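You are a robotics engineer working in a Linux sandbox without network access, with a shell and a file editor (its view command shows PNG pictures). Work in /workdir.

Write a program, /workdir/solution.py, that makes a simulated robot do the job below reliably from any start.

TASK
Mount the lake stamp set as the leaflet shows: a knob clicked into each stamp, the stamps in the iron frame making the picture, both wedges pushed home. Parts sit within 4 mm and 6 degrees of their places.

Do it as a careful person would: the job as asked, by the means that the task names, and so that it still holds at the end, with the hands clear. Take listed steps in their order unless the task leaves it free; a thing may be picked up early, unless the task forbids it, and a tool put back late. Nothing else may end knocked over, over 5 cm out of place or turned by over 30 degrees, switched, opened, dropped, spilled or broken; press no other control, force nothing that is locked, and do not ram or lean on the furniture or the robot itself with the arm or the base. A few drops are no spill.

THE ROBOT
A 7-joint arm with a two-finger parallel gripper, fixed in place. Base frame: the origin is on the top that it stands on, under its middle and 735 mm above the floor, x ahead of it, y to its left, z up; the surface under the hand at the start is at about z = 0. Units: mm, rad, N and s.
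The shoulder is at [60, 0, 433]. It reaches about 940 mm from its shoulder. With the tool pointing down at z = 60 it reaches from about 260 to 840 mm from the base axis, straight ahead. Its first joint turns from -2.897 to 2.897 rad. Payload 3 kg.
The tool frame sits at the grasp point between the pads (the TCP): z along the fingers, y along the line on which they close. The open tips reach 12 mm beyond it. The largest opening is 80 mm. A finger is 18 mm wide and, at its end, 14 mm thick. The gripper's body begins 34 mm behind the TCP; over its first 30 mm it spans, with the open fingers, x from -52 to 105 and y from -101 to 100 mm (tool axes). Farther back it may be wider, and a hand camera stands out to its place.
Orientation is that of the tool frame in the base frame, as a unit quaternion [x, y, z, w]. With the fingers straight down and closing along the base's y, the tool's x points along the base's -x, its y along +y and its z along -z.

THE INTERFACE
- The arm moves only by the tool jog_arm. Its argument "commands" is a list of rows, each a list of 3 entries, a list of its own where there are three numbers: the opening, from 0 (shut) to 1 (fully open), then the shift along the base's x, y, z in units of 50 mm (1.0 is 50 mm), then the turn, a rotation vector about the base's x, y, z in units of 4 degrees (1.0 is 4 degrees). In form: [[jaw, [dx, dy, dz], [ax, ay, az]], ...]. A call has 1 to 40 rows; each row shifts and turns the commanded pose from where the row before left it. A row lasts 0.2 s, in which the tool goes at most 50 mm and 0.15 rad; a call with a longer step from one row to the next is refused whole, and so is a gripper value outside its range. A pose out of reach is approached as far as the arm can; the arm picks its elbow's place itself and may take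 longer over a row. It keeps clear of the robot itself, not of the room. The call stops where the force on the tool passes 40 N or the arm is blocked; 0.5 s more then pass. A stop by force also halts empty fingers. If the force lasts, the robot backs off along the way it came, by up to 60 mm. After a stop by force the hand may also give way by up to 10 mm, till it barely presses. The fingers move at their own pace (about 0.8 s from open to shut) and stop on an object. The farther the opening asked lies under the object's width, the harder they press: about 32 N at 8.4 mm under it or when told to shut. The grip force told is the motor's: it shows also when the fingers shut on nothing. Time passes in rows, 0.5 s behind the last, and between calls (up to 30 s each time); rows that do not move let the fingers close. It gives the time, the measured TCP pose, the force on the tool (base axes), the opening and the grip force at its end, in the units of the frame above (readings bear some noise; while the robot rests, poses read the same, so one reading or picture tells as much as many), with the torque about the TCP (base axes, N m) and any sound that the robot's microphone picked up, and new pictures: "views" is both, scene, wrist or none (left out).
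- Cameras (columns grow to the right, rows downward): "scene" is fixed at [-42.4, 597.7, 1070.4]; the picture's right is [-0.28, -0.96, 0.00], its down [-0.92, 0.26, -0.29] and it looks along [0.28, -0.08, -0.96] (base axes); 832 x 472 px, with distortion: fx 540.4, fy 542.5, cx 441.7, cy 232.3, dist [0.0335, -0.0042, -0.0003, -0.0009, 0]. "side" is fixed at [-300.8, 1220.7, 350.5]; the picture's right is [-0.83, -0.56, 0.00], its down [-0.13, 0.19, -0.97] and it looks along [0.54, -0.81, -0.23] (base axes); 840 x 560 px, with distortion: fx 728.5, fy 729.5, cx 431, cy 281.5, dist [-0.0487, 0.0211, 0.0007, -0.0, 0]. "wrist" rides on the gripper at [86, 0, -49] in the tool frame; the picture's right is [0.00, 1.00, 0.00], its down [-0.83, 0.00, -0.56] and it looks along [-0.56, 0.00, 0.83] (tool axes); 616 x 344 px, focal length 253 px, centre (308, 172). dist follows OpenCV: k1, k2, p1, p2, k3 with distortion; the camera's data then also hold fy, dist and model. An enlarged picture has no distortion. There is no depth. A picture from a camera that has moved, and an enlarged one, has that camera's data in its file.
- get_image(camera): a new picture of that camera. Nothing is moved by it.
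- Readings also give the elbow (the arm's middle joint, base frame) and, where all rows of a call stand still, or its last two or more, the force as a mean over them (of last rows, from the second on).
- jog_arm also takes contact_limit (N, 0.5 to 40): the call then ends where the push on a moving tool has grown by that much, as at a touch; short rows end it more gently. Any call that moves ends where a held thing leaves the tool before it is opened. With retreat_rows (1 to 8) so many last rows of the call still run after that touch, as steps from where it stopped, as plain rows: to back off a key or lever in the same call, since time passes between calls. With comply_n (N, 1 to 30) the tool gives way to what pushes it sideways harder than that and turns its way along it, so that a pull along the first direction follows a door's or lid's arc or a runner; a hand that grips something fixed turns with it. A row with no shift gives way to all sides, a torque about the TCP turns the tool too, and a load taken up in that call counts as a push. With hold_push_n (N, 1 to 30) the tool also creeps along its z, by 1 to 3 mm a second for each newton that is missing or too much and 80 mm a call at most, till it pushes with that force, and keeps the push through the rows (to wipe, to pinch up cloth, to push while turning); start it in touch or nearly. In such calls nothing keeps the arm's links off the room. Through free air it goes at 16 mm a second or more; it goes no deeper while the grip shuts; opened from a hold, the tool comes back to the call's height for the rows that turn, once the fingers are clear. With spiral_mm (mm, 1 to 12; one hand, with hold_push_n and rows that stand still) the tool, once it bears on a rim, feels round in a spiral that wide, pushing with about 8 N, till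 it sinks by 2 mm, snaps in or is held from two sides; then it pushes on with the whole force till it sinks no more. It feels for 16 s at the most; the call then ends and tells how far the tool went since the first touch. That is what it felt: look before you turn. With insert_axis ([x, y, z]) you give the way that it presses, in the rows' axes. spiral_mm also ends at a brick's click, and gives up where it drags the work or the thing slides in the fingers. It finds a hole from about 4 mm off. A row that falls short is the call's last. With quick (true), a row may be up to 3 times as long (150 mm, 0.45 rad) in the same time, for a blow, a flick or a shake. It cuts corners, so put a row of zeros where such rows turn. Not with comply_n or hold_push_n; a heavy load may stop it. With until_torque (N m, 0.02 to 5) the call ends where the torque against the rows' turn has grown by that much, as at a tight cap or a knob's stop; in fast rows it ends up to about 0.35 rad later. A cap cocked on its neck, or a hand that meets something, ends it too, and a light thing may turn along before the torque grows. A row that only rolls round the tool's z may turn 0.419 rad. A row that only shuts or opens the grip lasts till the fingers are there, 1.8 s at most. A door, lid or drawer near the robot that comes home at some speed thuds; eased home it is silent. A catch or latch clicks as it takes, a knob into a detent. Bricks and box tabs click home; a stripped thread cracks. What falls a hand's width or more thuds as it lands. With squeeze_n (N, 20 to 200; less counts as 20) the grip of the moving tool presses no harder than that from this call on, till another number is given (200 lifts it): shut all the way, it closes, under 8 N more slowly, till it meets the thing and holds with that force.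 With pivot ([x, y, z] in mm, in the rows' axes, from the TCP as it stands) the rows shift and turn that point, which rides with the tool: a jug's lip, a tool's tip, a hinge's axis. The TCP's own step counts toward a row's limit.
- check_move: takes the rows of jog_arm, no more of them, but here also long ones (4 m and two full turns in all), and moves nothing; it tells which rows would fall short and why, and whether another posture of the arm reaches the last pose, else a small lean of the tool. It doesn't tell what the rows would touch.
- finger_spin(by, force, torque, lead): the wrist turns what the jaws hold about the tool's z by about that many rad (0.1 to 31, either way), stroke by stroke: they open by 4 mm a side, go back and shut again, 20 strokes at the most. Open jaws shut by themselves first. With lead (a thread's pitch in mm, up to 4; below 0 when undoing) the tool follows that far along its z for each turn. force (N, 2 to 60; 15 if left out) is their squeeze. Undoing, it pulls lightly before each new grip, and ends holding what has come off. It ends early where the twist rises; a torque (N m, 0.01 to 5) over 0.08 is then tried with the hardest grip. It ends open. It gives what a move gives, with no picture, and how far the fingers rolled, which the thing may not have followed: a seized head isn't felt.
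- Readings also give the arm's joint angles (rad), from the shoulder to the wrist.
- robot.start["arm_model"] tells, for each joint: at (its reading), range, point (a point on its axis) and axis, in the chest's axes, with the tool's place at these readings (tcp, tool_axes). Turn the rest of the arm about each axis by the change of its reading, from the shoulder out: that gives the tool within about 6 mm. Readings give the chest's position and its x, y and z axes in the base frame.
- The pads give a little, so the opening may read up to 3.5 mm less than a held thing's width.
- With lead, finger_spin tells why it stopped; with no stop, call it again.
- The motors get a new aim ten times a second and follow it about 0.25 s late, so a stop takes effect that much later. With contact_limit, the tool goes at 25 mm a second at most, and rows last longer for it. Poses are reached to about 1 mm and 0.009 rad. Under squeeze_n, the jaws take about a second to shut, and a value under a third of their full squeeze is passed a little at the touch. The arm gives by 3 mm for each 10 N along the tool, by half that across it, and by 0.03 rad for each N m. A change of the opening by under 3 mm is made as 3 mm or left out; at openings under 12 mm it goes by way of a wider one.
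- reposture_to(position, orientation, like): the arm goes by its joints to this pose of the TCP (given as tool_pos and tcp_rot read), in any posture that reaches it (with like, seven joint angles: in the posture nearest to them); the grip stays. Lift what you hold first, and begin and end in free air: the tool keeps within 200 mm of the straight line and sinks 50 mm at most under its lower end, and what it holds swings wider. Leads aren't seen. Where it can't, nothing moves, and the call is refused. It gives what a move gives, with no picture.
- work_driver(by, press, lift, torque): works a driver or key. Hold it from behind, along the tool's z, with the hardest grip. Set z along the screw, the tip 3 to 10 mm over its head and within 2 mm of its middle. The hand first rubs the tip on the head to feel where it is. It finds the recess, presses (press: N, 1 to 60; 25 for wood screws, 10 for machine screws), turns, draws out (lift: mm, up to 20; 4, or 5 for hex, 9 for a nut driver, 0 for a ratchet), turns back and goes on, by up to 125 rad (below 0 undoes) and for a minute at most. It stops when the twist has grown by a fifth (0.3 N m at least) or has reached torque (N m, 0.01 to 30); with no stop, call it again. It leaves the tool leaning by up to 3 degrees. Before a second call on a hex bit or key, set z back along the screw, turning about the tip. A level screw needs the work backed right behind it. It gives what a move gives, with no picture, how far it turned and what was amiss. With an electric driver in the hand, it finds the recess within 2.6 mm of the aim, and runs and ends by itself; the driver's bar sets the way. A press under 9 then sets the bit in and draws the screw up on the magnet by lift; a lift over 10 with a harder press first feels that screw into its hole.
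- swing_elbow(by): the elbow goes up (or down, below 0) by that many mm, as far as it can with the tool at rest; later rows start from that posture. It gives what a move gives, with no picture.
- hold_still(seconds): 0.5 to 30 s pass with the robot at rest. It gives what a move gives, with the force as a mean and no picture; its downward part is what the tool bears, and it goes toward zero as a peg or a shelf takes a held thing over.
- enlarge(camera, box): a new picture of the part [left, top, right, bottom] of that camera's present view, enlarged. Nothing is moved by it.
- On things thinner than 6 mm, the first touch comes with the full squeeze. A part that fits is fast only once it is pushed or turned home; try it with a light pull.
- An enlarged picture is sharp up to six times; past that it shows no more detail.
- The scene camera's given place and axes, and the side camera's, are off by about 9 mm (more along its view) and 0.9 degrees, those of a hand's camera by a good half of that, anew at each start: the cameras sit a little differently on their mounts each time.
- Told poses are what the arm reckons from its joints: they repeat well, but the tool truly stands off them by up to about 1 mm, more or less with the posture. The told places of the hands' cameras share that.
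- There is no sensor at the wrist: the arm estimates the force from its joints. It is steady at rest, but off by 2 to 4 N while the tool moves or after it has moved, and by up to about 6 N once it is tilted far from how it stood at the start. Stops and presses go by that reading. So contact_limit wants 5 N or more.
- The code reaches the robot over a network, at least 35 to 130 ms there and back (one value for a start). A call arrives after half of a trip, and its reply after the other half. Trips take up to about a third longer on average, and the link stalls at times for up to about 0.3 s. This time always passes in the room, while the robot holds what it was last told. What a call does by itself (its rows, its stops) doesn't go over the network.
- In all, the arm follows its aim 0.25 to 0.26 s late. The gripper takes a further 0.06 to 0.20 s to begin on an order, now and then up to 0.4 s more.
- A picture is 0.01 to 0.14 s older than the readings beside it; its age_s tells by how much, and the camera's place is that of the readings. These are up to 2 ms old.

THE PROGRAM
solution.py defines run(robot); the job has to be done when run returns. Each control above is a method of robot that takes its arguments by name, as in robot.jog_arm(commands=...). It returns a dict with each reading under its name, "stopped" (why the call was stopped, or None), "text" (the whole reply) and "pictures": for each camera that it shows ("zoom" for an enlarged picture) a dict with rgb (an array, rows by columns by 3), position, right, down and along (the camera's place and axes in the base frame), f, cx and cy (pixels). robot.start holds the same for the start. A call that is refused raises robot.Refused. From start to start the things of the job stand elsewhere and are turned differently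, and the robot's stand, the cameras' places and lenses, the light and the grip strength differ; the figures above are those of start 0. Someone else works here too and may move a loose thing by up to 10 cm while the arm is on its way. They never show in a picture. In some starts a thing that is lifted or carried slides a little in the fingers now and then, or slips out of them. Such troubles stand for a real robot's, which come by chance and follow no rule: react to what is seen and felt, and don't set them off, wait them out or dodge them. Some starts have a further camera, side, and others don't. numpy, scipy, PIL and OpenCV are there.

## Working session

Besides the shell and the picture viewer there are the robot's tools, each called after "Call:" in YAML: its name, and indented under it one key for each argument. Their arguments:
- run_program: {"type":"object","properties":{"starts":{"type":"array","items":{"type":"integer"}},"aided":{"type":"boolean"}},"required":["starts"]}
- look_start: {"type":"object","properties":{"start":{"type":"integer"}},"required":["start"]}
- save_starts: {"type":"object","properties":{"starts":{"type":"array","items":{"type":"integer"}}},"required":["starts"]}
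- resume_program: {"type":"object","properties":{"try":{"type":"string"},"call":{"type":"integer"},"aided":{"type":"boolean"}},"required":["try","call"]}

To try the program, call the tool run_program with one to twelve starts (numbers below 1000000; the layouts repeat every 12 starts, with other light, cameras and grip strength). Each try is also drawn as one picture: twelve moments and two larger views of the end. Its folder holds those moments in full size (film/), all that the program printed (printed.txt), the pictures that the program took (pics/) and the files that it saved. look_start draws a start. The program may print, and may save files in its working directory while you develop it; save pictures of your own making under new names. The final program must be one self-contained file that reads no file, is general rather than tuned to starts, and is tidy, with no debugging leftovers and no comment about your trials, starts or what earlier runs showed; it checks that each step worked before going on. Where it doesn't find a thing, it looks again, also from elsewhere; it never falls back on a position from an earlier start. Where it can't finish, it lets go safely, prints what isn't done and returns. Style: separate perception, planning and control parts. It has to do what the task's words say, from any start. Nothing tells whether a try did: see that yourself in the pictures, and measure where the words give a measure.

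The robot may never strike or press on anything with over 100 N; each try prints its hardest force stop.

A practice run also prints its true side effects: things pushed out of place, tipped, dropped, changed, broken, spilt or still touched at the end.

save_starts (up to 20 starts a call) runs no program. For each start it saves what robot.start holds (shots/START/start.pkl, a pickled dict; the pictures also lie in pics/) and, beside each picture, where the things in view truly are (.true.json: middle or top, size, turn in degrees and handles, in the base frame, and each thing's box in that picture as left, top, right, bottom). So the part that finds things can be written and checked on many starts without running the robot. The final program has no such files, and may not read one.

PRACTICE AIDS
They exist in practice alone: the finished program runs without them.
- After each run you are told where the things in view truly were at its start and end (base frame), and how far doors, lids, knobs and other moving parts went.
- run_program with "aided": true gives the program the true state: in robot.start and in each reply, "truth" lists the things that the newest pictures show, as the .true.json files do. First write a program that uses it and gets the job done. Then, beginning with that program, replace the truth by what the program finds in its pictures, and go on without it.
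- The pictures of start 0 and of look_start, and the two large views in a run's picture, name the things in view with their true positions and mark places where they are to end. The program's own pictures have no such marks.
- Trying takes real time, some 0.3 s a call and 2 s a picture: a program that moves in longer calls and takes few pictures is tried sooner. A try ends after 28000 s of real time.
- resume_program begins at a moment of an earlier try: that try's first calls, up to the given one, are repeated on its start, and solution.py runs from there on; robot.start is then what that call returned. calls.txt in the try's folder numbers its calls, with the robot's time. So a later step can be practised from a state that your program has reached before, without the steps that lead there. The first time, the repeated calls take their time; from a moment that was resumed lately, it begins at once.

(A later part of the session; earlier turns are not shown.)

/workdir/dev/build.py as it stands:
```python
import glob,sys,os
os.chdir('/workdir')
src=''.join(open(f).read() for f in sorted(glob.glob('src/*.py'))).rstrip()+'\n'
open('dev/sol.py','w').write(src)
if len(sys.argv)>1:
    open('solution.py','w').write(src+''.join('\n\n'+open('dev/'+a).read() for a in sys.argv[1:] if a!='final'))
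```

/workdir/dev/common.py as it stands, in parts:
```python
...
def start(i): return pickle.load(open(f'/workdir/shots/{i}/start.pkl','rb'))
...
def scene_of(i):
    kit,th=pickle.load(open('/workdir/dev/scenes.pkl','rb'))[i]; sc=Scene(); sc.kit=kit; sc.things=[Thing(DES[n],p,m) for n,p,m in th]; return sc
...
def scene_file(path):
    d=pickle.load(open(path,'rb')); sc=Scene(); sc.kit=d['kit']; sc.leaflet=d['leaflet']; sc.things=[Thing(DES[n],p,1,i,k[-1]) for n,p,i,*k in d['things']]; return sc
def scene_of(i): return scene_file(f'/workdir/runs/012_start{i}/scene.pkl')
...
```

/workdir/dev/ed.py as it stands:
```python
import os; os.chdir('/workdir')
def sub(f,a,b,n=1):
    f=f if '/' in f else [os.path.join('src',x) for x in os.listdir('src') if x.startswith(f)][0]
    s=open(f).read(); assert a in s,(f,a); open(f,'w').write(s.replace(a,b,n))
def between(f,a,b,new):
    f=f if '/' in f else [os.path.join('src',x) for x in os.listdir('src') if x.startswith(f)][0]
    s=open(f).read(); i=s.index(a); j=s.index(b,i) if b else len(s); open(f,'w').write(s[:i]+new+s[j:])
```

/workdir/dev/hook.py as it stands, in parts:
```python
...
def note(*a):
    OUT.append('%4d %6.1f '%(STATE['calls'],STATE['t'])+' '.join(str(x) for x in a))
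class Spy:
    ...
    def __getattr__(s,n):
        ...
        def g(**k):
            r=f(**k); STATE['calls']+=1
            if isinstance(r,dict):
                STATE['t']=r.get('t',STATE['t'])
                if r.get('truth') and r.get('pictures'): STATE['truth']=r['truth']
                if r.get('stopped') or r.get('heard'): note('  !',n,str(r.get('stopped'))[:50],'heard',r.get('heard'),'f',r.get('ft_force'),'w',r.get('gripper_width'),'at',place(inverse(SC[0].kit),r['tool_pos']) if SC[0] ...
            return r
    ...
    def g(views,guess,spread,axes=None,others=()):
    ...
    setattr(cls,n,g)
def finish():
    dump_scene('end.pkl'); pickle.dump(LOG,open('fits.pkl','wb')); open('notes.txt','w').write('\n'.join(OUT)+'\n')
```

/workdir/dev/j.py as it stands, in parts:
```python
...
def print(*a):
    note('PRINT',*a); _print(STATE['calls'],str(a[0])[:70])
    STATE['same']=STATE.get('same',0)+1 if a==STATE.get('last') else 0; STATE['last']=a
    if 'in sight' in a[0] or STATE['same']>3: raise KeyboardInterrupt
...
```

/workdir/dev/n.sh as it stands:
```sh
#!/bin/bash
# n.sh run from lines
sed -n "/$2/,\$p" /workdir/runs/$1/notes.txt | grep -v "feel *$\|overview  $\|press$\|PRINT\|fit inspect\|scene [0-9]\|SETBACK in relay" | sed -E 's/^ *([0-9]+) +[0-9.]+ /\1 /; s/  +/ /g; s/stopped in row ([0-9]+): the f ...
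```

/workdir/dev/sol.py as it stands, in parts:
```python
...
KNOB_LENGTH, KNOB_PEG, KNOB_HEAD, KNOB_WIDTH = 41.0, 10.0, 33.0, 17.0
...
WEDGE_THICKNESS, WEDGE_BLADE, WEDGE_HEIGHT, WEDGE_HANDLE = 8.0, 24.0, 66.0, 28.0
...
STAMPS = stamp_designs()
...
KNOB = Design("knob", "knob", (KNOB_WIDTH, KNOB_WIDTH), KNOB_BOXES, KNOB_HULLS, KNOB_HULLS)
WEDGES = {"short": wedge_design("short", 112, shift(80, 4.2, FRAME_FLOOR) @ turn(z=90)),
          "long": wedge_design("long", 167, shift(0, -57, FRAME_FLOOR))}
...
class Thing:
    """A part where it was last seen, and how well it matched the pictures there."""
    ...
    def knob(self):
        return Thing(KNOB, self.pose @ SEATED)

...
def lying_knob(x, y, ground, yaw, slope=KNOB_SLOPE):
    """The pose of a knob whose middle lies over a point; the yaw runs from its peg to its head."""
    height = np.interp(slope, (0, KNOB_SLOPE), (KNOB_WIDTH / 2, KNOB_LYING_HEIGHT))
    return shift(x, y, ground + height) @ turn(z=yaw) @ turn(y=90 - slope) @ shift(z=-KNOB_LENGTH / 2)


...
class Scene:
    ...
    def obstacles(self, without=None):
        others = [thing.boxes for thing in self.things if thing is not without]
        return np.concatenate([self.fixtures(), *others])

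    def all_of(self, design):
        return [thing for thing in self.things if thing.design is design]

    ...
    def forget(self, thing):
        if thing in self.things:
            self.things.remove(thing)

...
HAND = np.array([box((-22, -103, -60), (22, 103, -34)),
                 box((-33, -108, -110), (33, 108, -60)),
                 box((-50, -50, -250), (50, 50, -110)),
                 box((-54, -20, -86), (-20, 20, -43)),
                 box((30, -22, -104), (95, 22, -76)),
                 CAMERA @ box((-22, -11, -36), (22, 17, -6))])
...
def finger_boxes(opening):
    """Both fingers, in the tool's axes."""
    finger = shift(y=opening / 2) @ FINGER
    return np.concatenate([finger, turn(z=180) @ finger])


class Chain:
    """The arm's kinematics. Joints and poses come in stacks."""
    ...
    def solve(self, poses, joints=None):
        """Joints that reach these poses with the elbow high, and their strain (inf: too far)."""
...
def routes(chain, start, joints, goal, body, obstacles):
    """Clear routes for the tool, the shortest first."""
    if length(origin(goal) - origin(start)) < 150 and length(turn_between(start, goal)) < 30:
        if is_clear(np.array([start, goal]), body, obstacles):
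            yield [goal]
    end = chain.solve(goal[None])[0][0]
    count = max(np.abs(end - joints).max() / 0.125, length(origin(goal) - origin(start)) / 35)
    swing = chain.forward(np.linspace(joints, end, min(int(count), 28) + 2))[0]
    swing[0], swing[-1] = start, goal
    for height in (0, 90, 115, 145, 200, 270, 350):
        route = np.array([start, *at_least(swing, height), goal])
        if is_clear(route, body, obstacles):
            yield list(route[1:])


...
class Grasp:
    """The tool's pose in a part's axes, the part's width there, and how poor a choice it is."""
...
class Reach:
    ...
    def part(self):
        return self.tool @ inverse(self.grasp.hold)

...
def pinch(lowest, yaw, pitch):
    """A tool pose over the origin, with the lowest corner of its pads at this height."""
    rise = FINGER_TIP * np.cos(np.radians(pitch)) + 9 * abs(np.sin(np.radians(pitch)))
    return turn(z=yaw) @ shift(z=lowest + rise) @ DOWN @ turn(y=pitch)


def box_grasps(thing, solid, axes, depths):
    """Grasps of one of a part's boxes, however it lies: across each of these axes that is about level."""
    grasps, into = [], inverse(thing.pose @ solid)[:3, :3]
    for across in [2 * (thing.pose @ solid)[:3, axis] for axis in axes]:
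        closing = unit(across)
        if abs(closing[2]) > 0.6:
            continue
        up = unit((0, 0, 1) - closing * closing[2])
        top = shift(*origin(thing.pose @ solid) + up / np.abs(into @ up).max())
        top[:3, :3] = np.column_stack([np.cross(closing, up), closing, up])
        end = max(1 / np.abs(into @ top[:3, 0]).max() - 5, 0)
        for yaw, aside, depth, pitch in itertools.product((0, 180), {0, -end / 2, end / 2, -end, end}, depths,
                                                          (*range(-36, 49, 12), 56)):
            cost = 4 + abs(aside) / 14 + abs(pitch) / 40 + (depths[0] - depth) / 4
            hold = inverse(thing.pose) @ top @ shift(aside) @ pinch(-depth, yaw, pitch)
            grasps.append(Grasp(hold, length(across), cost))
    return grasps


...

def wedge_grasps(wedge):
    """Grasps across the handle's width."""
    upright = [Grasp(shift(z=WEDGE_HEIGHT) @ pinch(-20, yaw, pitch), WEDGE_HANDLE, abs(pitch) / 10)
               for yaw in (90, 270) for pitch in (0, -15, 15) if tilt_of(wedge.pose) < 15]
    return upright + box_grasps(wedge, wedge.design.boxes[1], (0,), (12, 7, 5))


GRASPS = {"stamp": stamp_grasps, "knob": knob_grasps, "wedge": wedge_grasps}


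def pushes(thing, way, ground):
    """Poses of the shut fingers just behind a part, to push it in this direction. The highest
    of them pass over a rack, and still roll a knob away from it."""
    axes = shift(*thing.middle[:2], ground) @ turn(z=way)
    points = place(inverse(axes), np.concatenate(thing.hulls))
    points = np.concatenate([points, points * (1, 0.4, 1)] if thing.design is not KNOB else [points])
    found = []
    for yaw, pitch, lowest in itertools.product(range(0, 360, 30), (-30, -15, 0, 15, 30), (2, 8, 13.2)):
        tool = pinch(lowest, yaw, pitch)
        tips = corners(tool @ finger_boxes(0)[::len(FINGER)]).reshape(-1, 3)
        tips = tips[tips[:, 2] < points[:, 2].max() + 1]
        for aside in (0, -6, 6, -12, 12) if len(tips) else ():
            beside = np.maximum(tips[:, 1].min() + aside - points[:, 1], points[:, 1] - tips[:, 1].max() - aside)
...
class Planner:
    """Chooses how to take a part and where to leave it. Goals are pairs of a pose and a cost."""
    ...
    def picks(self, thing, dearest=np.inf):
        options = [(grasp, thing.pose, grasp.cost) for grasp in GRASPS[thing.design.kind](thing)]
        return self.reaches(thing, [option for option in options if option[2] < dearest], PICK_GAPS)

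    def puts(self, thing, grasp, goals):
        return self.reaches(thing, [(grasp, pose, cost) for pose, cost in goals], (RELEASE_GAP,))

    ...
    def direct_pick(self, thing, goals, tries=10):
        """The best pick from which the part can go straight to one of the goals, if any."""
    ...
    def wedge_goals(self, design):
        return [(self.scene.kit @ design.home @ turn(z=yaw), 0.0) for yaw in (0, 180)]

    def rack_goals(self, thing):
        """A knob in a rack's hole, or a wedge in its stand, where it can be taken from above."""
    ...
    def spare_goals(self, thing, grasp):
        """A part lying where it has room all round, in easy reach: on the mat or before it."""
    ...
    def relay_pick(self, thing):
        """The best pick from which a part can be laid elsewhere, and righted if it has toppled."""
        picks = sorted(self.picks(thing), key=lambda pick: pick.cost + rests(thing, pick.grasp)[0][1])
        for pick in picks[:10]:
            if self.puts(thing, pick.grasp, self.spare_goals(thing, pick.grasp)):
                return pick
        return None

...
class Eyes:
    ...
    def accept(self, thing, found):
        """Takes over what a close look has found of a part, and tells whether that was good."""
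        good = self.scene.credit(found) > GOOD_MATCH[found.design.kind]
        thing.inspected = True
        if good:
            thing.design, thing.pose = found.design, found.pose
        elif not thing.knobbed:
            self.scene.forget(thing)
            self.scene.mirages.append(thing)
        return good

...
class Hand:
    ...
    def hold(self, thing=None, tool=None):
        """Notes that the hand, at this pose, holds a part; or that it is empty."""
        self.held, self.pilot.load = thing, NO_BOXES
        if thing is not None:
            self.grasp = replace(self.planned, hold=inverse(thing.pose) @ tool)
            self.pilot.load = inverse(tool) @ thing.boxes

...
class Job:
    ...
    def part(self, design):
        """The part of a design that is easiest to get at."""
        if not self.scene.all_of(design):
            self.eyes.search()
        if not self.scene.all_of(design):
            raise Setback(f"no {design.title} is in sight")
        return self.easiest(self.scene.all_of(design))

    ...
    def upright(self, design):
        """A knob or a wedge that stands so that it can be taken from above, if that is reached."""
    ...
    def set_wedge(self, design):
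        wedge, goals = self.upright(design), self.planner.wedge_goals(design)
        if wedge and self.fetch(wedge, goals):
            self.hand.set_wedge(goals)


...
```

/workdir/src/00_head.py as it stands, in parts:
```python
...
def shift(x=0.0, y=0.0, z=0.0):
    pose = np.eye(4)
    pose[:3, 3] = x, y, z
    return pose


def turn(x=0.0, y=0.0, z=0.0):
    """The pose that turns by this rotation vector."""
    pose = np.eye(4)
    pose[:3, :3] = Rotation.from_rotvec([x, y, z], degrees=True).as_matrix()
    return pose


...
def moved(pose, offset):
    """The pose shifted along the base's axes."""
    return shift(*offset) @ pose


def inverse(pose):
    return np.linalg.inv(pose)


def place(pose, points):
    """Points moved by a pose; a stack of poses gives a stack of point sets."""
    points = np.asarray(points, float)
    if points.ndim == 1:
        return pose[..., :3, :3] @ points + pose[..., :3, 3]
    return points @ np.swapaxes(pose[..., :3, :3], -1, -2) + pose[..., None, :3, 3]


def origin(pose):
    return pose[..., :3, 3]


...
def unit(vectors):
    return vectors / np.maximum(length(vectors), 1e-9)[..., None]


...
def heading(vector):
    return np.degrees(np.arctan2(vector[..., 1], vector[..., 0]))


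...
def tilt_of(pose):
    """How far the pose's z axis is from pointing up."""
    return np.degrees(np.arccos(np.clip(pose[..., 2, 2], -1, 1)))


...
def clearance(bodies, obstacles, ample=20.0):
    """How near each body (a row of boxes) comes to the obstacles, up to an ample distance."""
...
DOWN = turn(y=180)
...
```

View /workdir/dev/a.png

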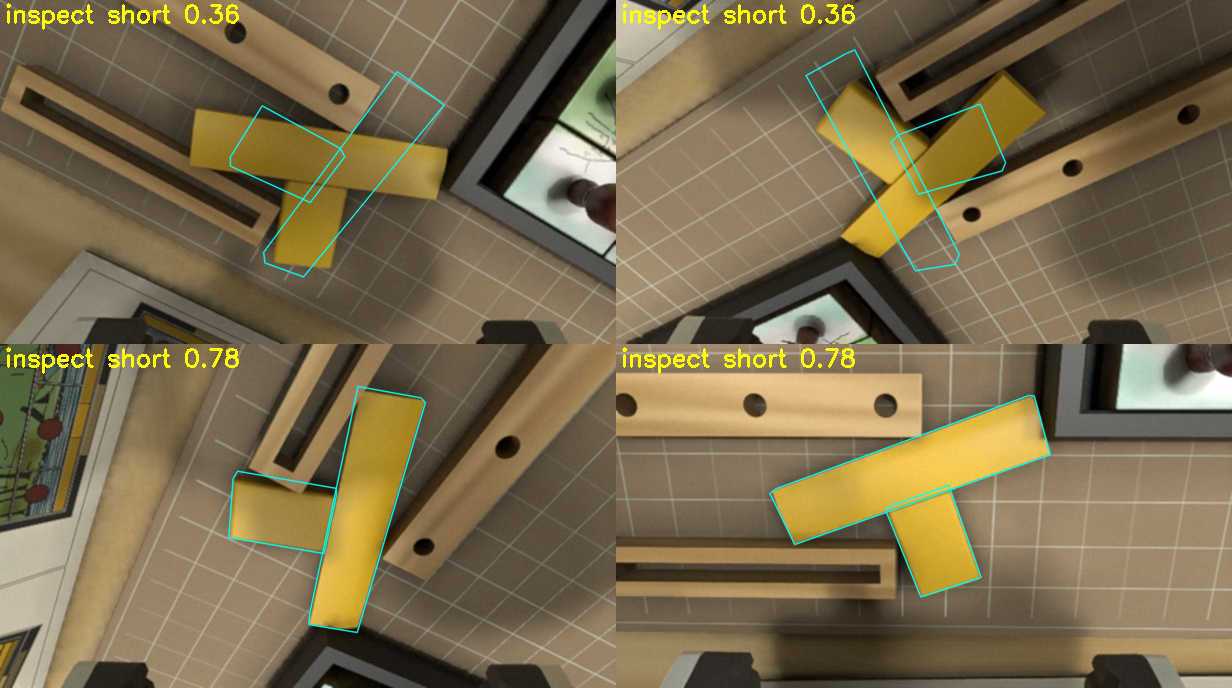

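```bash
cd /workdir; dev/n.sh 024_start3 "^ 406 .*=====" 62; cat src/24_outlines.py
```

```text
406 ===== bird knob
407 search
417 accept True knob m0.87 at [-146.4 47.7 13.4] tilt 81 err [-0.6 0.1 0.1] tt 81
424 follow (array([-0. , -0.1, 0. ]), np.float64(-0.09))
424 grip knob cost 2.4 open 32.7 tilt 15
428 fit check knob m0.82 at [-146.2 47.8 13.3] tilt 80.9 moved [ 0.1 -0.1 -0.1] 0.7 err [-0.5 -0. 0. ] tt 81 #44
430 feel -> 0.4 f [ 1.4 -1.3 0.1] w 32.8
431 hold w 15.7 of 18.7
432 stand
436 ! jog_arm stopped in row 11: the force on the tool changed b f [-0.9, -1.8, 1.2] w 15.7 at [-214.3 118.2 48. ]
436 feel -> 5.5 f [-0.9 -1.8 1.2] w 15.7
439 ! jog_arm stopped in row 10: the force on the tool changed b f [-1.4, -1.1, 0.1] w 15.7 at [-215.6 116.8 48.2]
439 feel -> 5.5 f [-1.4 -1.1 0.1] w 15.7
442 ! jog_arm stopped in row 11: the force on the tool changed b f [-0.8, -1.3, -0.6] w 15.7 at [-215.4 120.1 48.4]
442 feel -> 5.7 f [-0.8 -1.3 -0.6] w 15.7
445 ! jog_arm stopped in row 10: the force on the tool changed b f [0.8, -2.6, 0.3] w 15.7 at [-214.5 117.9 48.1]
445 feel -> 5.4 f [ 0.8 -2.6 0.3] w 15.7
448 ! jog_arm stopped in row 10: the force on the tool changed b f [-0.5, -1.5, -0.9] w 15.7 at [-216.3 118.4 48.4]
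448 feel -> 5.8 f [-0.5 -1.5 -0.9] w 15.7
451 ! jog_arm stopped in row 11: the force on the tool changed b f [-0.5, -1.5, 0.3] w 15.7 at [-216.7 115.3 48.4]
451 feel -> 5.6 f [-0.5 -1.5 0.3] w 15.7
454 ! jog_arm stopped in row 11: the force on the tool changed b f [-0.2, -0.5, 0.0] w 15.7 at [-214.9 122.4 48.7]
454 feel -> 5.9 f [-0.2 -0.5 0. ] w 15.7
456 SETBACK in stand the knob has missed its hole
456 ===== bird knob
457 ===== putting back
457 stand
462 ! jog_arm touch9 f [1.5, -1.4, 0.4] w 15.4 at [311.1 61.7 49.8]
462 feel -> 7.2 f [ 1.5 -1.4 0.4] w 15.4
465 ! jog_arm touch9 f [2.0, -0.1, 0.8] w 15.4 at [312.6 61.5 49.6]
465 feel -> 6.9 f [ 2. -0.1 0.8] w 15.4
468 ! jog_arm touch8 f [1.4, -0.6, -0.7] w 15.4 at [309.4 61.8 49.7]
468 feel -> 7.1 f [ 1.4 -0.6 -0.7] w 15.4
471 ! jog_arm touch9 f [2.0, -0.9, 0.6] w 15.4 at [311.2 63.1 49.4]
471 feel -> 6.7 f [ 2. -0.9 0.6] w 15.4
474 ! jog_arm touch8 f [1.4, -1.3, 1.3] w 15.4 at [311.5 59.9 49.9]
474 feel -> 7.2 f [ 1.4 -1.3 1.3] w 15.4
477 ! jog_arm touch8 f [1.1, -1.2, 1.4] w 15.4 at [314.8 61.9 49.9]
477 feel -> 7.3 f [ 1.1 -1.2 1.4] w 15.4
480 ! jog_arm touch8 f [1.5, -0.6, 1.0] w 15.4 at [307.2 62. 50. ]
480 feel -> 7.4 f [ 1.5 -0.6 1. ] w 15.4
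482 SETBACK in stand the knob has missed its hole
482 lay_down
486 feel -> 0.9 f [ 0.4 -2.1 0.6] w 15.4
494 accept True knob m0.88 at [-172.3 -122.5 13.4] tilt 81 err [0.2 0.3 0.1] tt 81
501 follow (array([0.1, 0.1, 0. ]), np.float64(-0.04))
501 grip knob cost 1.0 open 31.0 tilt 50
505 fit check knob m0.88 at [-172.8 -122.6 13.4] tilt 81.0 moved [-0. 0.5 -0. ] 0.1 err [0.2 0.8 0.1] tt 81 #46
507 feel -> 0.9 f [ 1.1 -1.7 1.2] w 30.7
508 hold w 15.7 of 17.0
509 stand
513 feel -> 0.2 f [ 0.4 -0.3 0.5] w 15.7
515 grip knob cost 0.8 open 31.0 tilt 0
519 fit check knob m0.87 at [-216.5 123.6 28.5] tilt 0.0 moved [-1.4 1.5 -0. ] 0.8 err [-1.6 0.2 0.2] tt 0 #47
521 feel -> 0.8 f [-0.8 -1.7 -0.1] w 30.7
522 hold w 15.9 of 17.0
523 click_knob bird
526 fit check bird m0.92 at [48.9 44.3 20. ] tilt 0.9 moved [ 0.6 -0.3 0. ] 0.0 err [-0.3 -0.1 -0.2] tt 0 #48
528 feel -> 2.2 f [-2.2 -1.3 6. ] w 15.9
531 ! jog_arm None heard snap f [-5.0, -2.4, 14.0] w 15.9 at [48. 45.3 56.9]
532 press -> True z 57.0 f [-3.9 -0.8 8.4]
534 ===== trunk stamp


# ======================================================================================
# Perception: knobs, wedges and the rubber of stamps, by the outline of their colour
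# ======================================================================================

COLOURS = {"knob": redness, "wedge": yellowness, "stamp": redness}


def outline_distance(view, hulls, pixels):
    """How far each pixel lies outside the outline of these convex parts, in pixels."""
    nearest = np.inf
    for hull in hulls:
        ring = view.project(hull)
        ring = ring[cv2.convexHull(ring.astype(np.float32), returnPoints=False)[:, 0]]
        normals = unit((np.roll(ring, -1, 0) - ring)[:, ::-1] * (1, -1))
        nearest = np.minimum(nearest, (pixels @ normals.T - (ring * normals).sum(1)).max(1))
    return nearest


def is_alike(other, design):
    """Whether a thing shows the colour that a design is found by."""
    return other.design.kind != "stamp" and COLOURS[other.design.kind] is COLOURS[design.kind]


class Outline:
    """The pixels of a view round a thing, and how far each has the thing's colour."""

    def __init__(self, view, thing, others, reach):
        self.view, self.design, kind = view, thing.design, thing.design.kind
        self.scale = view.scale(thing.middle)
        ring = view.project(np.concatenate(thing.painted))
        spacing = max(1.0, 0.2 * reach * self.scale)
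        ticks = [np.arange(low - reach * self.scale, high + reach * self.scale, spacing)
                 for low, high in zip(ring.min(0), ring.max(0))]
        pixels = np.stack(np.meshgrid(*ticks), -1)
        colour = COLOURS[kind](sample(blurred(view.rgb, 0.4 * spacing), pixels)).ravel()
        pixels = pixels.reshape(-1, 2)
        distance = outline_distance(view, thing.painted, pixels)
        near = np.abs(distance) < reach * self.scale
        _, across, axis = thing.pose[:3, :3].T
        flank = np.cross(axis, np.cross(axis, origin(view.pose) - thing.middle))
        normal = {"knob": flank, "wedge": across, "stamp": axis}[kind]
        spots = view.on_plane(pixels, np.concatenate(thing.painted).mean(0), normal)
        unlike = [other.pose @ other.design.boxes for other in others if not is_alike(other, self.design)]
        keep = near & (view.sees(spots, np.concatenate([NO_BOXES, *unlike])) | view.shows(pixels) & (colour > 0.8))
        for other in others:
            if is_alike(other, self.design) and length(other.middle - thing.middle) < 130:
                keep &= outline_distance(view, other.hulls, pixels) > np.minimum(distance, self.scale)
        self.pixels, self.colour, self.share = pixels[keep], colour[keep], keep.sum() / max(1, near.sum())

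    def cover(self, pose, softness=0.4):
        """How far each pixel would have the colour with the thing in this pose."""
        hulls = [place(pose, hull) for hull in self.design.painted]
        distance = outline_distance(self.view, hulls, self.pixels) / self.scale
        return 0.5 - 0.5 * np.tanh(distance / (softness + 0.6 / self.scale))


def fit_outline(views, guess, spread, axes=None, others=()):
    """The thing laid on its outline in these views; the spread counts in the axes given."""
    axes = shift(*guess.middle) if axes is None else axes
    step, thing = np.zeros(6), guess
    for reach in (7.0, 3.0):
        outlines = [Outline(view, thing, others, reach) for view in views]

        def misses(x):
            pose = nudged(guess.pose, axes, x)
            return np.concatenate([outline.cover(pose, reach / 7) - outline.colour for outline in outlines])

        step = best_step(misses, spread, step)
        thing = Thing(guess.design, nudged(guess.pose, axes, step))
    cover = np.concatenate([outline.cover(thing.pose) for outline in outlines])
    colour = np.concatenate([outline.colour for outline in outlines])
    overlap = np.minimum(cover, colour).sum() / max(1, np.maximum(cover, colour).sum())
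    thing.match = float(overlap * min(1, 2 * np.mean([outline.share for outline in outlines])))
    return thing


@functools.cache
def knob_shapes():
    """A lying knob's outline in a plan of 1.5 mm to the pixel, and its rim, for each yaw."""
    ticks = np.arange(-19, 20) * 1.5
    grid = np.stack(np.meshgrid(ticks, ticks), -1)
    shapes = {}
    for yaw in range(0, 360, 10):
        along, across = np.moveaxis(grid @ turn(z=yaw)[:2, :2], -1, 0)
        radius = np.interp(along + KNOB_LENGTH / 2, *np.transpose(KNOB_PROFILE), left=-1, right=-1)
        body = ramp(radius - np.abs(across), -0.5, 1.0)
        rim = cv2.dilate(body, np.ones((5, 5))) - body
        shapes[yaw] = body, (body - 0.5 * rim) / body.sum()
    return shapes


def guess_knobs(view, kit, middle, half, known):
    """Likely lying knobs round a point at their height, but for those known: red of their shape."""
    rgb, seen, points = view.plan(middle, half, 1.5)
    red = redness(rgb) * seen
    for knob in known:
        red[outline_distance(view, knob.hulls, view.project(points).reshape(-1, 2)).reshape(red.shape) < 1] = 0
    guesses = []
    while len(guesses) < 12:
        scores = {yaw: cv2.filter2D(red, -1, kernel) for yaw, (_, kernel) in knob_shapes().items()}
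        yaw = max(scores, key=lambda yaw: scores[yaw].max())
        if scores[yaw].max() < 0.28:
            break
        peak = np.unravel_index(scores[yaw].argmax(), red.shape)
        spot = np.zeros_like(red)
        spot[peak] = 1
        red *= np.clip(1 - 1.5 * cv2.filter2D(spot, -1, knob_shapes()[yaw][0][::-1, ::-1].copy()), 0, 1)
        ground = ground_height(kit, points[peak])
        x, y, _ = view.on_plane(view.project(points[peak]), (0, 0, ground + KNOB_LYING_HEIGHT))
        guesses.append(Thing(KNOB, lying_knob(x, y, ground, yaw), float(scores[yaw].max())))
    return guesses


def find_knobs(view, kit, middle, half, known):
    """What may be knobs round a point at their height, but for those known."""
    knobs = guess_knobs(view, kit, middle, half, known)
    for index, guess in enumerate(knobs):
        others = [*known, *knobs[:index], *knobs[index + 1:]]
        knobs[index] = fit_outline([view], guess, (6, 6, 0.3, 2, 2, 20), others=others)
    return [knob for knob in knobs if knob.match > 0.4]


def settled(views, knob, kit, others):
    """The knob as it would rest, lying level or standing in a rack, if that fits about as well."""
    x, y, _ = knob.middle
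    ground, yaw = ground_height(kit, knob.middle), heading(knob.pose[:3, 2])
    poses = [lying_knob(x, y, ground, yaw, slope) for slope in (KNOB_SLOPE, 0)]
    if length(place(kit, RACK_HOLES) - origin(knob.pose)).min() < 15 and tilt_of(knob.pose) < 20:
        poses = [shift(x, y, kit[2, 3] + RACK_TOP) @ SEATED]
    rests = [fit_outline(views, Thing(KNOB, pose), (3, 3, 0.03, 0.03, 0.03, 8), others=others) for pose in poses]
    rest = max(rests, key=lambda rest: rest.match)
    return rest if rest.match > knob.match - 0.05 else knob


class Patches:
    """The patches of a design's colour in a view, but for those of known things, largest first."""

    def __init__(self, view, design, point, known):
        self.view, self.step = view, max(1, int(0.7 * view.scale(point)))
        pixels = np.stack(np.meshgrid(*[np.arange(0, edge, self.step) for edge in view.size]), -1)
        self.free = np.ones(pixels.shape[:2], bool)
        for other in known:
            if is_alike(other, design) and view.shows(view.project(other.middle), -50):
                distance = outline_distance(view, other.hulls, pixels.reshape(-1, 2))
                self.free &= distance.reshape(self.free.shape) > 1 + view.scale(other.middle)
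        colour = COLOURS[design.kind](sample(blurred(view.rgb, 0.7 * self.step), pixels))
        _, self.labels, stats, middles = cv2.connectedComponentsWithStats(np.uint8((colour > 0.5) & self.free))
        self.middles = middles[1:] * self.step
        self.points = view.on_plane(self.middles, point)
        self.areas = stats[1:, cv2.CC_STAT_AREA] * (self.step / view.scale(self.points)) ** 2

    def nearest(self, point):
        """Which patch is the most likely one to belong to a thing at this point."""
        return (np.minimum(self.areas, 1500) / (length(self.points - point) + 20)).argmax()

    def overlaps(self, index, design, poses):
        """How well the design's outline in each pose covers a patch."""
        patch, scores = self.labels == index + 1, []
        rings = [np.int32(8 * self.view.project(place(poses, hull)) / self.step) for hull in design.painted]
        for parts in zip(*rings):
            drawn = np.zeros(patch.shape, np.uint8)
            for ring in parts:
                cv2.fillConvexPoly(drawn, cv2.convexHull(ring), 1, shift=3)
            cover = drawn.view(bool) & self.free
            scores.append(np.count_nonzero(cover & patch) / np.count_nonzero(cover | patch))
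        return np.array(scores)


def fit_patch(views, design, point, others):
    """A part in any attitude and at any height, laid on the patch of its colour nearest to a point."""
    patches = [Patches(view, design, point, others) for view in views]
    if not all(len(each.areas) for each in patches):
        return Thing(design, shift(*point))
    chosen = [(each, each.nearest(point)) for each in patches]
    rays = [unit(each.view.rays(each.middles[index])) for each, index in chosen]
    across = np.array([np.eye(3) - np.outer(ray, ray) for ray in rays])
    eyes = np.array([origin(view.pose) for view in views])
    heart = np.linalg.solve(across.sum(0) + 1e-4 * np.eye(3), np.einsum("vij,vj->i", across, eyes) + 1e-4 * point)
    centre = shift(*-np.average(origin(design.boxes), 0, np.linalg.det(design.boxes)))
    if design.kind == "stamp":
        centre = shift(z=STAMP_HEIGHT)
    chance, best = np.random.default_rng(0), np.array([shift(*heart)])
    for count, spread in ((1200, (0, 360)), (60, (3, 8)), (50, (1.5, 4))):
        moves = np.tile(np.eye(4), (count, 1, 1))
        moves[1:, :3, 3] = chance.normal(0, spread[0], (count - 1, 3))
        moves[1:, :3, :3] = Rotation.from_rotvec(chance.normal(0, spread[1], (count - 1, 3)), True).as_matrix()
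        tries = (best[:, None] @ moves).reshape(-1, 4, 4)
        scores = sum(each.overlaps(index, design, tries @ centre) for each, index in chosen) / len(views)
        if design.kind == "stamp":
            scores *= ((eyes[0] - origin(tries)) * tries[:, :3, 2]).sum(1) < 0
        best = tries[np.argsort(-scores)[:8]]
    found = fit_outline(views, Thing(design, best[0] @ centre), (6, 6, 6, 15, 15, 15), others=others)
    found.match = min(found.match, scores.max() + 0.1)
    return found


GOOD_MATCH, SURE_MATCH = {"stamp": 0.55, "knob": 0.62, "wedge": 0.55}, 0.8


def fit_part(views, guess, spread, axes=None, others=()):
    """A part laid on what these views show of it: a stamp's face, or else the part's colour."""
    by_face = guess.design.kind == "stamp" and views[0].facing(guess.pose) > 0
    return (fit_stamp if by_face else fit_outline)(views, guess, spread, axes, others)
```

```bash
cd /workdir/dev; cat > _e.py <<'E'
from ed import *
between('44','def wedge_grasps(','GRASPS = ','''def wedge_grasps(wedge):
    """Grasps across the handle's width; leaning along a lying wedge, the hand can stand it up
    afterwards. By the blade or across its thickness, it can still be drawn out of a tight place."""
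    blade, handle = wedge.design.boxes
    grasps = [Grasp(shift(z=WEDGE_HEIGHT) @ pinch(-20, yaw, pitch), WEDGE_HANDLE, abs(pitch) / 10)
              for yaw in (90, 270) for pitch in (0, -15, 15) if tilt_of(wedge.pose) < 15]
    for grasp in box_grasps(wedge, handle, (0,), (12, 7, 5.5)):
        leaning = grasp.hold[2, 2] < -0.55 and tilt_of(wedge.pose) > 60
        grasps.append(replace(grasp, cost=(grasp.cost - 4) / 2 + grasp.hold[2, 2] + 0.5) if leaning else grasp)
    grasps += box_grasps(wedge, handle, (1,), (12, 7)) + box_grasps(wedge, blade, (1, 2), (12, 7, 5.5))
    hands = np.array([grasp.hold @ np.concatenate([HAND, finger_boxes(grasp.width + 7)]) for grasp in grasps])
    return [grasp for grasp, room in zip(grasps, clearance(hands, wedge.design.boxes)) if room > 1]


def squared(knob, tool):
    """The pose of a knob once the pads, shutting on its sides, have turned it along themselves."""
    axis, closing = knob.pose[:3, 2], tool[:3, 1]
    twist = unit(np.cross(closing, axis)) * np.degrees(np.arcsin(closing @ axis))
    return shift(*origin(tool)) @ turn(*twist) @ shift(*-origin(tool)) @ knob.pose


''')
sub('44','''        for yaw, aside, depth, pitch in itertools.product((0, 180), {0, -end / 2, end / 2, -end, end}, depths,
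                                                          (*range(-36, 49, 12), 56)):
''','''        asides = np.unique(np.linspace(-end, end, 5 + 2 * int(end / 14)))
        for yaw, aside, depth, pitch in itertools.product((0, 180), asides, depths, (*range(-36, 49, 12), 56)):
''')
sub('66','''        self.scene.forget(thing)
        self.planned =''','''        if thing.design is KNOB and self.arm.width < KNOB_WIDTH:
            thing.pose = squared(thing, tool)
        self.scene.forget(thing)
        self.planned =''')
sub('42','''    swing[0], swing[-1] = start, goal
''','''    swing[0], swing[-1] = start, goal
    swing[:, 2, 3] = np.linspace(start[2, 3], goal[2, 3], len(swing))
''')
sub('dev/hook.py',"            r=f(**k); STATE['calls']+=1","            t0=time.time(); r=f(**k); STATE['calls']+=1; STATE['w_'+n]=STATE.get('w_'+n,0)+time.time()-t0")
sub('dev/hook.py',"def finish():\n","T0=time.time()\ndef finish():\n    note('wall',round(time.time()-T0),'cpu',round(time.process_time()),{k:round(v) for k,v in STATE.items() if k[:2]=='w_'})\n")
E
python3 _e.py; python3 build.py hook.py j.py; cat > t.py <<'E'
from common import *
sc=scene_file('/workdir/runs/024_start3/end.pkl'); w=sc.all_of(WEDGES['short'])[0]; pl=Planner(Chain(start(3)),sc); ik=inverse(sc.kit)
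t0=time.time(); p=pl.direct_pick(w,pl.rack_goals(w)); print(p and p.cost,time.time()-t0)
p=pl.relay_pick(w); print(p and (p.cost,p.grasp.hold,p.grasp.width),time.time()-t0)
put=pl.puts(w,p.grasp,pl.spare_goals(w,p.grasp))[0]; print(ik@put.part,put.cost)
w.pose=moved(put.part,(0,0,-0.5))
p=pl.direct_pick(w,pl.rack_goals(w)); print(p and (p.cost,p.grasp.cost,p.grasp.hold),time.time()-t0)
put=pl.puts(w,p.grasp,pl.rack_goals(w))[0]; print(ik@put.tool,put.cost)
k=Thing(KNOB,lying_knob(0,0,0,10)); tool=shift(12,0,8)@DOWN; print(squared(k,tool))
E
python3 t.py
```

```text
None 0.055052995681762695
(np.float64(8.66863435457978), array([[  1.  ,  -0.  ,   0.  , -30.63],
       [ -0.  ,   0.  ,   1.  , -10.4 ],
       [ -0.  ,  -1.  ,  -0.  ,  12.  ],
       [  0.  ,   0.  ,   0.  ,   1.  ]]), np.float64(23.999999999999996)) 0.3701169490814209
[[   0.     -0.      1.   -231.5 ]
 [  -1.      0.      0.   -120.12]
 [  -0.     -1.     -0.     10.68]
 [   0.      0.      0.      1.  ]] 14.542134439220046
None 0.6521689891815186Traceback (most recent call last):
  File "/workdir/dev/t.py", line 8, in <module>
    put=pl.puts(w,p.grasp,pl.rack_goals(w))[0]; print(ik@put.tool,put.cost)
                  ^^^^^^^
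AttributeError: 'NoneType' object has no attribute 'grasp'
```

```bash
cd /workdir/dev; cat > _e.py <<'E'
from ed import *
between('44','    for grasp in box_grasps(wedge, handle, (0,)','    hands = ','''    for grasp in box_grasps(wedge, handle, (0,), (7, 5.5)) if tilt_of(wedge.pose) > 60 else []:
        if -0.78 < grasp.hold[2, 2] < -0.55:
            grasps.append(replace(grasp, cost=grasp.cost - 1.5 + 4 * grasp.hold[2, 2]))
    grasps += box_grasps(wedge, handle, (0, 1), (12, 7, 5.5)) + box_grasps(wedge, blade, (1, 2), (12, 7, 5.5))
''')
E
python3 _e.py; python3 build.py hook.py j.py; python3 t.py
```

```text
None 0.0574488639831543
(np.float64(8.66863435457978), array([[  1.  ,  -0.  ,   0.  , -30.63],
       [ -0.  ,   0.  ,   1.  , -10.4 ],
       [ -0.  ,  -1.  ,  -0.  ,  12.  ],
       [  0.  ,   0.  ,   0.  ,   1.  ]]), np.float64(23.999999999999996)) 0.537203311920166
[[  -0.87    0.     -0.5  -188.86]
 [   0.5    -0.     -0.87  -95.26]
 [  -0.     -1.     -0.     10.68]
 [   0.      0.      0.      1.  ]] 5.377951911066114
None 1.2114429473876953Traceback (most recent call last):
  File "/workdir/dev/t.py", line 8, in <module>
    put=pl.puts(w,p.grasp,pl.rack_goals(w))[0]; print(ik@put.tool,put.cost)
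                  ^^^^^^^
AttributeError: 'NoneType' object has no attribute 'grasp'
```

```bash
cd /workdir/dev; cat > t.py <<'E'
from common import *
sc=scene_file('/workdir/runs/024_start3/end.pkl'); w=sc.all_of(WEDGES['short'])[0]; pl=Planner(Chain(start(3)),sc); ik=inverse(sc.kit)
p=pl.relay_pick(w)
put=pl.puts(w,p.grasp,pl.spare_goals(w,p.grasp))[0]
w.pose=moved(put.part,(0,0,-0.5))
for p in pl.picks(w,2)[:6]:
    print(round(p.cost,2),p.grasp.hold[:3,2],p.grasp.hold[:3,0],origin(p.grasp.hold))
    for pose,c in pl.rack_goals(w)[:2]:
        tool=pose@p.grasp.hold; ob=sc.obstacles(w)
        print('   ',(ik@tool)[:3,2],pl.chain.solve(tool[None])[1],clearance((tool@HAND)[:,None],ob),clearance((tool@finger_boxes(33))[:,None],ob))
E
python3 t.py
```

```text
1.56 [-0.    0.67 -0.74] [-0.   -0.74 -0.67] [ -0.   -11.72  45.  ]
    [-0.    0.67 -0.74] [inf] [20. 20. 20. 20. 20. 20.] [16.06 20.   20.   16.06 20.   20.  ]
    [-0.   -0.67 -0.74] [0.02] [ 18.52  -4.52 -55.43  20.   -23.73 -23.38] [16.06 20.   20.   16.06 20.   20.  ]
1.86 [-0.    0.81 -0.59] [-0.   -0.59 -0.81] [ -0. -12.  45.]
    [-0.    0.81 -0.59] [inf] [20. 20. 20. 20. 20. 20.] [16.67 20.   20.   16.67 20.   20.  ]
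    [-0.   -0.81 -0.59] [0.02] [  8.11 -23.93 -57.03  20.   -23.73 -22.94] [16.67 20.   20.   16.67 20.   20.  ]
1.94 [-0.    0.67 -0.74] [-0.   -0.74 -0.67] [ -0.   -13.22  45.  ]
    [-0.    0.67 -0.74] [inf] [20. 20. 20. 20. 20. 20.] [16.06 20.   20.   16.06 20.   20.  ]
    [-0.   -0.67 -0.74] [0.02] [ 17.19  -5.85 -55.51  20.   -23.81 -23.47] [16.06 20.   20.   16.06 20.   20.  ]
1.94 [-0.    0.67 -0.74] [-0.   -0.74 -0.67] [ -0.   -11.72  50.33]
    [-0.    0.67 -0.74] [inf] [20. 20. 20. 20. 20. 20.] [20. 20. 20. 20. 20. 20.]
    [-0.   -0.67 -0.74] [0.02] [ 20.    -2.05 -53.19  20.   -23.73 -23.38] [20. 20. 20. 20. 20. 20.]
1.95 [-0.    0.67 -0.74] [-0.   -0.74 -0.67] [ -0.   -11.72  39.67]
    [-0.    0.67 -0.74] [inf] [20. 20. 20. 20. 20. 20.] [10.73 20.   20.   10.73 20.   20.  ]
    [-0.   -0.67 -0.74] [0.02] [ 16.04  -7.   -55.43  20.   -23.73 -23.38] [10.73 20.   20.   10.73 20.   20.  ]
2.24 [-0.    0.81 -0.59] [-0.   -0.59 -0.81] [ -0.  -13.5  45. ]
    [-0.    0.81 -0.59] [inf] [20. 20. 20. 20. 20. 20.] [16.67 20.   20.   16.67 20.   20.  ]
    [-0.   -0.81 -0.59] [0.02] [  6.78 -25.26 -57.12  20.   -23.82 -23.03] [16.67 20.   20.   16.67 20.   20.  ]
```

```bash
cd /workdir/dev; cat > t.py <<'E'
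from common import *
for i in (0,13,14,15,16,17,6,19,20,21,22,23):
    sc=scene_of(i); pl=Planner(Chain(start(i)),sc); ik=inverse(sc.kit)
    sc.things=[Thing(d,sc.kit@d.home,1,True,True) for d in STAMPS.values()]
    out=[]
    for n,d in WEDGES.items():
        w=Thing(d,sc.kit@shift(-220,-60,10)@turn(x=90))
        G=[g for g in wedge_grasps(w) if g.cost<2.3 and abs(g.hold[2,3]-45)<6 ]
        for name,goals in (('stand',pl.rack_goals(w)),('frame',pl.wedge_goals(d))):
            best=[(P[0].cost,g) for g in G for P in [pl.puts(w,g,goals)] if P]
            out.append(f'{n} {name} '+('%.1f(%d)'%(min(b[0] for b in best),len(best)) if best else '-'))
    print(i,origin(sc.kit)[:2].round(),round(heading(sc.kit[:3,0])),' | '.join(out))
print(pl.chain.low,pl.chain.high)
E
python3 t.py
```

```text
0 [305. 430.] -90 short stand - | short frame 2.3(2) | long stand 1.6(14) | long frame 1.7(15)
13 [305. 430.] -90 short stand - | short frame 2.3(2) | long stand 1.6(13) | long frame 1.7(15)
14 [305. 330.] -90 short stand - | short frame 2.2(14) | long stand 2.7(12) | long frame 2.0(15)
15 [305. 430.] -90 short stand - | short frame 2.3(2) | long stand 1.6(14) | long frame 1.7(15)
16 [254. 480.] -90 short stand 2.2(8) | short frame - | long stand 1.5(12) | long frame 1.6(15)
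17 [519.  88.] -135 short stand - | short frame 2.2(14) | long stand 1.7(16) | long frame 1.7(15)
6 [519.  88.] -135 short stand - | short frame 2.2(14) | long stand 1.7(16) | long frame 1.7(15)
19 [304. 430.] -90 short stand 1.2(6) | short frame 2.3(2) | long stand 1.6(12) | long frame 1.7(15)
20 [519.  88.] -135 short stand - | short frame 2.2(14) | long stand 1.7(16) | long frame 1.7(15)
21 [254. 431.] -90 short stand 2.4(6) | short frame 2.5(2) | long stand 1.5(12) | long frame 1.6(15)
22 [520.  88.] -135 short stand - | short frame 2.2(14) | long stand 1.7(16) | long frame 1.7(15)
23 [520.  89.] -135 short stand - | short frame 2.2(14) | long stand 1.7(16) | long frame 1.7(15)
[-2.78 -1.65 -2.78  0.6  -2.78 -0.5  -3.57] [2.78 1.65 2.78 2.96 2.78 3.04 2.  ]
```

```bash
cd /workdir/dev; cat > _e.py <<'E'
from ed import *
sub('80','''        wedge, goals = self.upright(design), self.planner.wedge_goals(design)
''','''        wedge, goals = self.part(design), self.planner.wedge_goals(design)
        if not self.planner.direct_pick(wedge, goals):
            wedge = self.upright(design)
''')
E
python3 _e.py; python3 build.py hook.py j.py; (for i in $(seq 1 60); do sleep 60; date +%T; free -m | sed -n 2p; ps aux --sort=-%cpu | head -4 | cut -c1-130; done > /tmp/mon.txt 2>&1 &) ; df -h /workdir | tail -1
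```

```text
/dev/vda        252G  3.4G   78G   5% /
```

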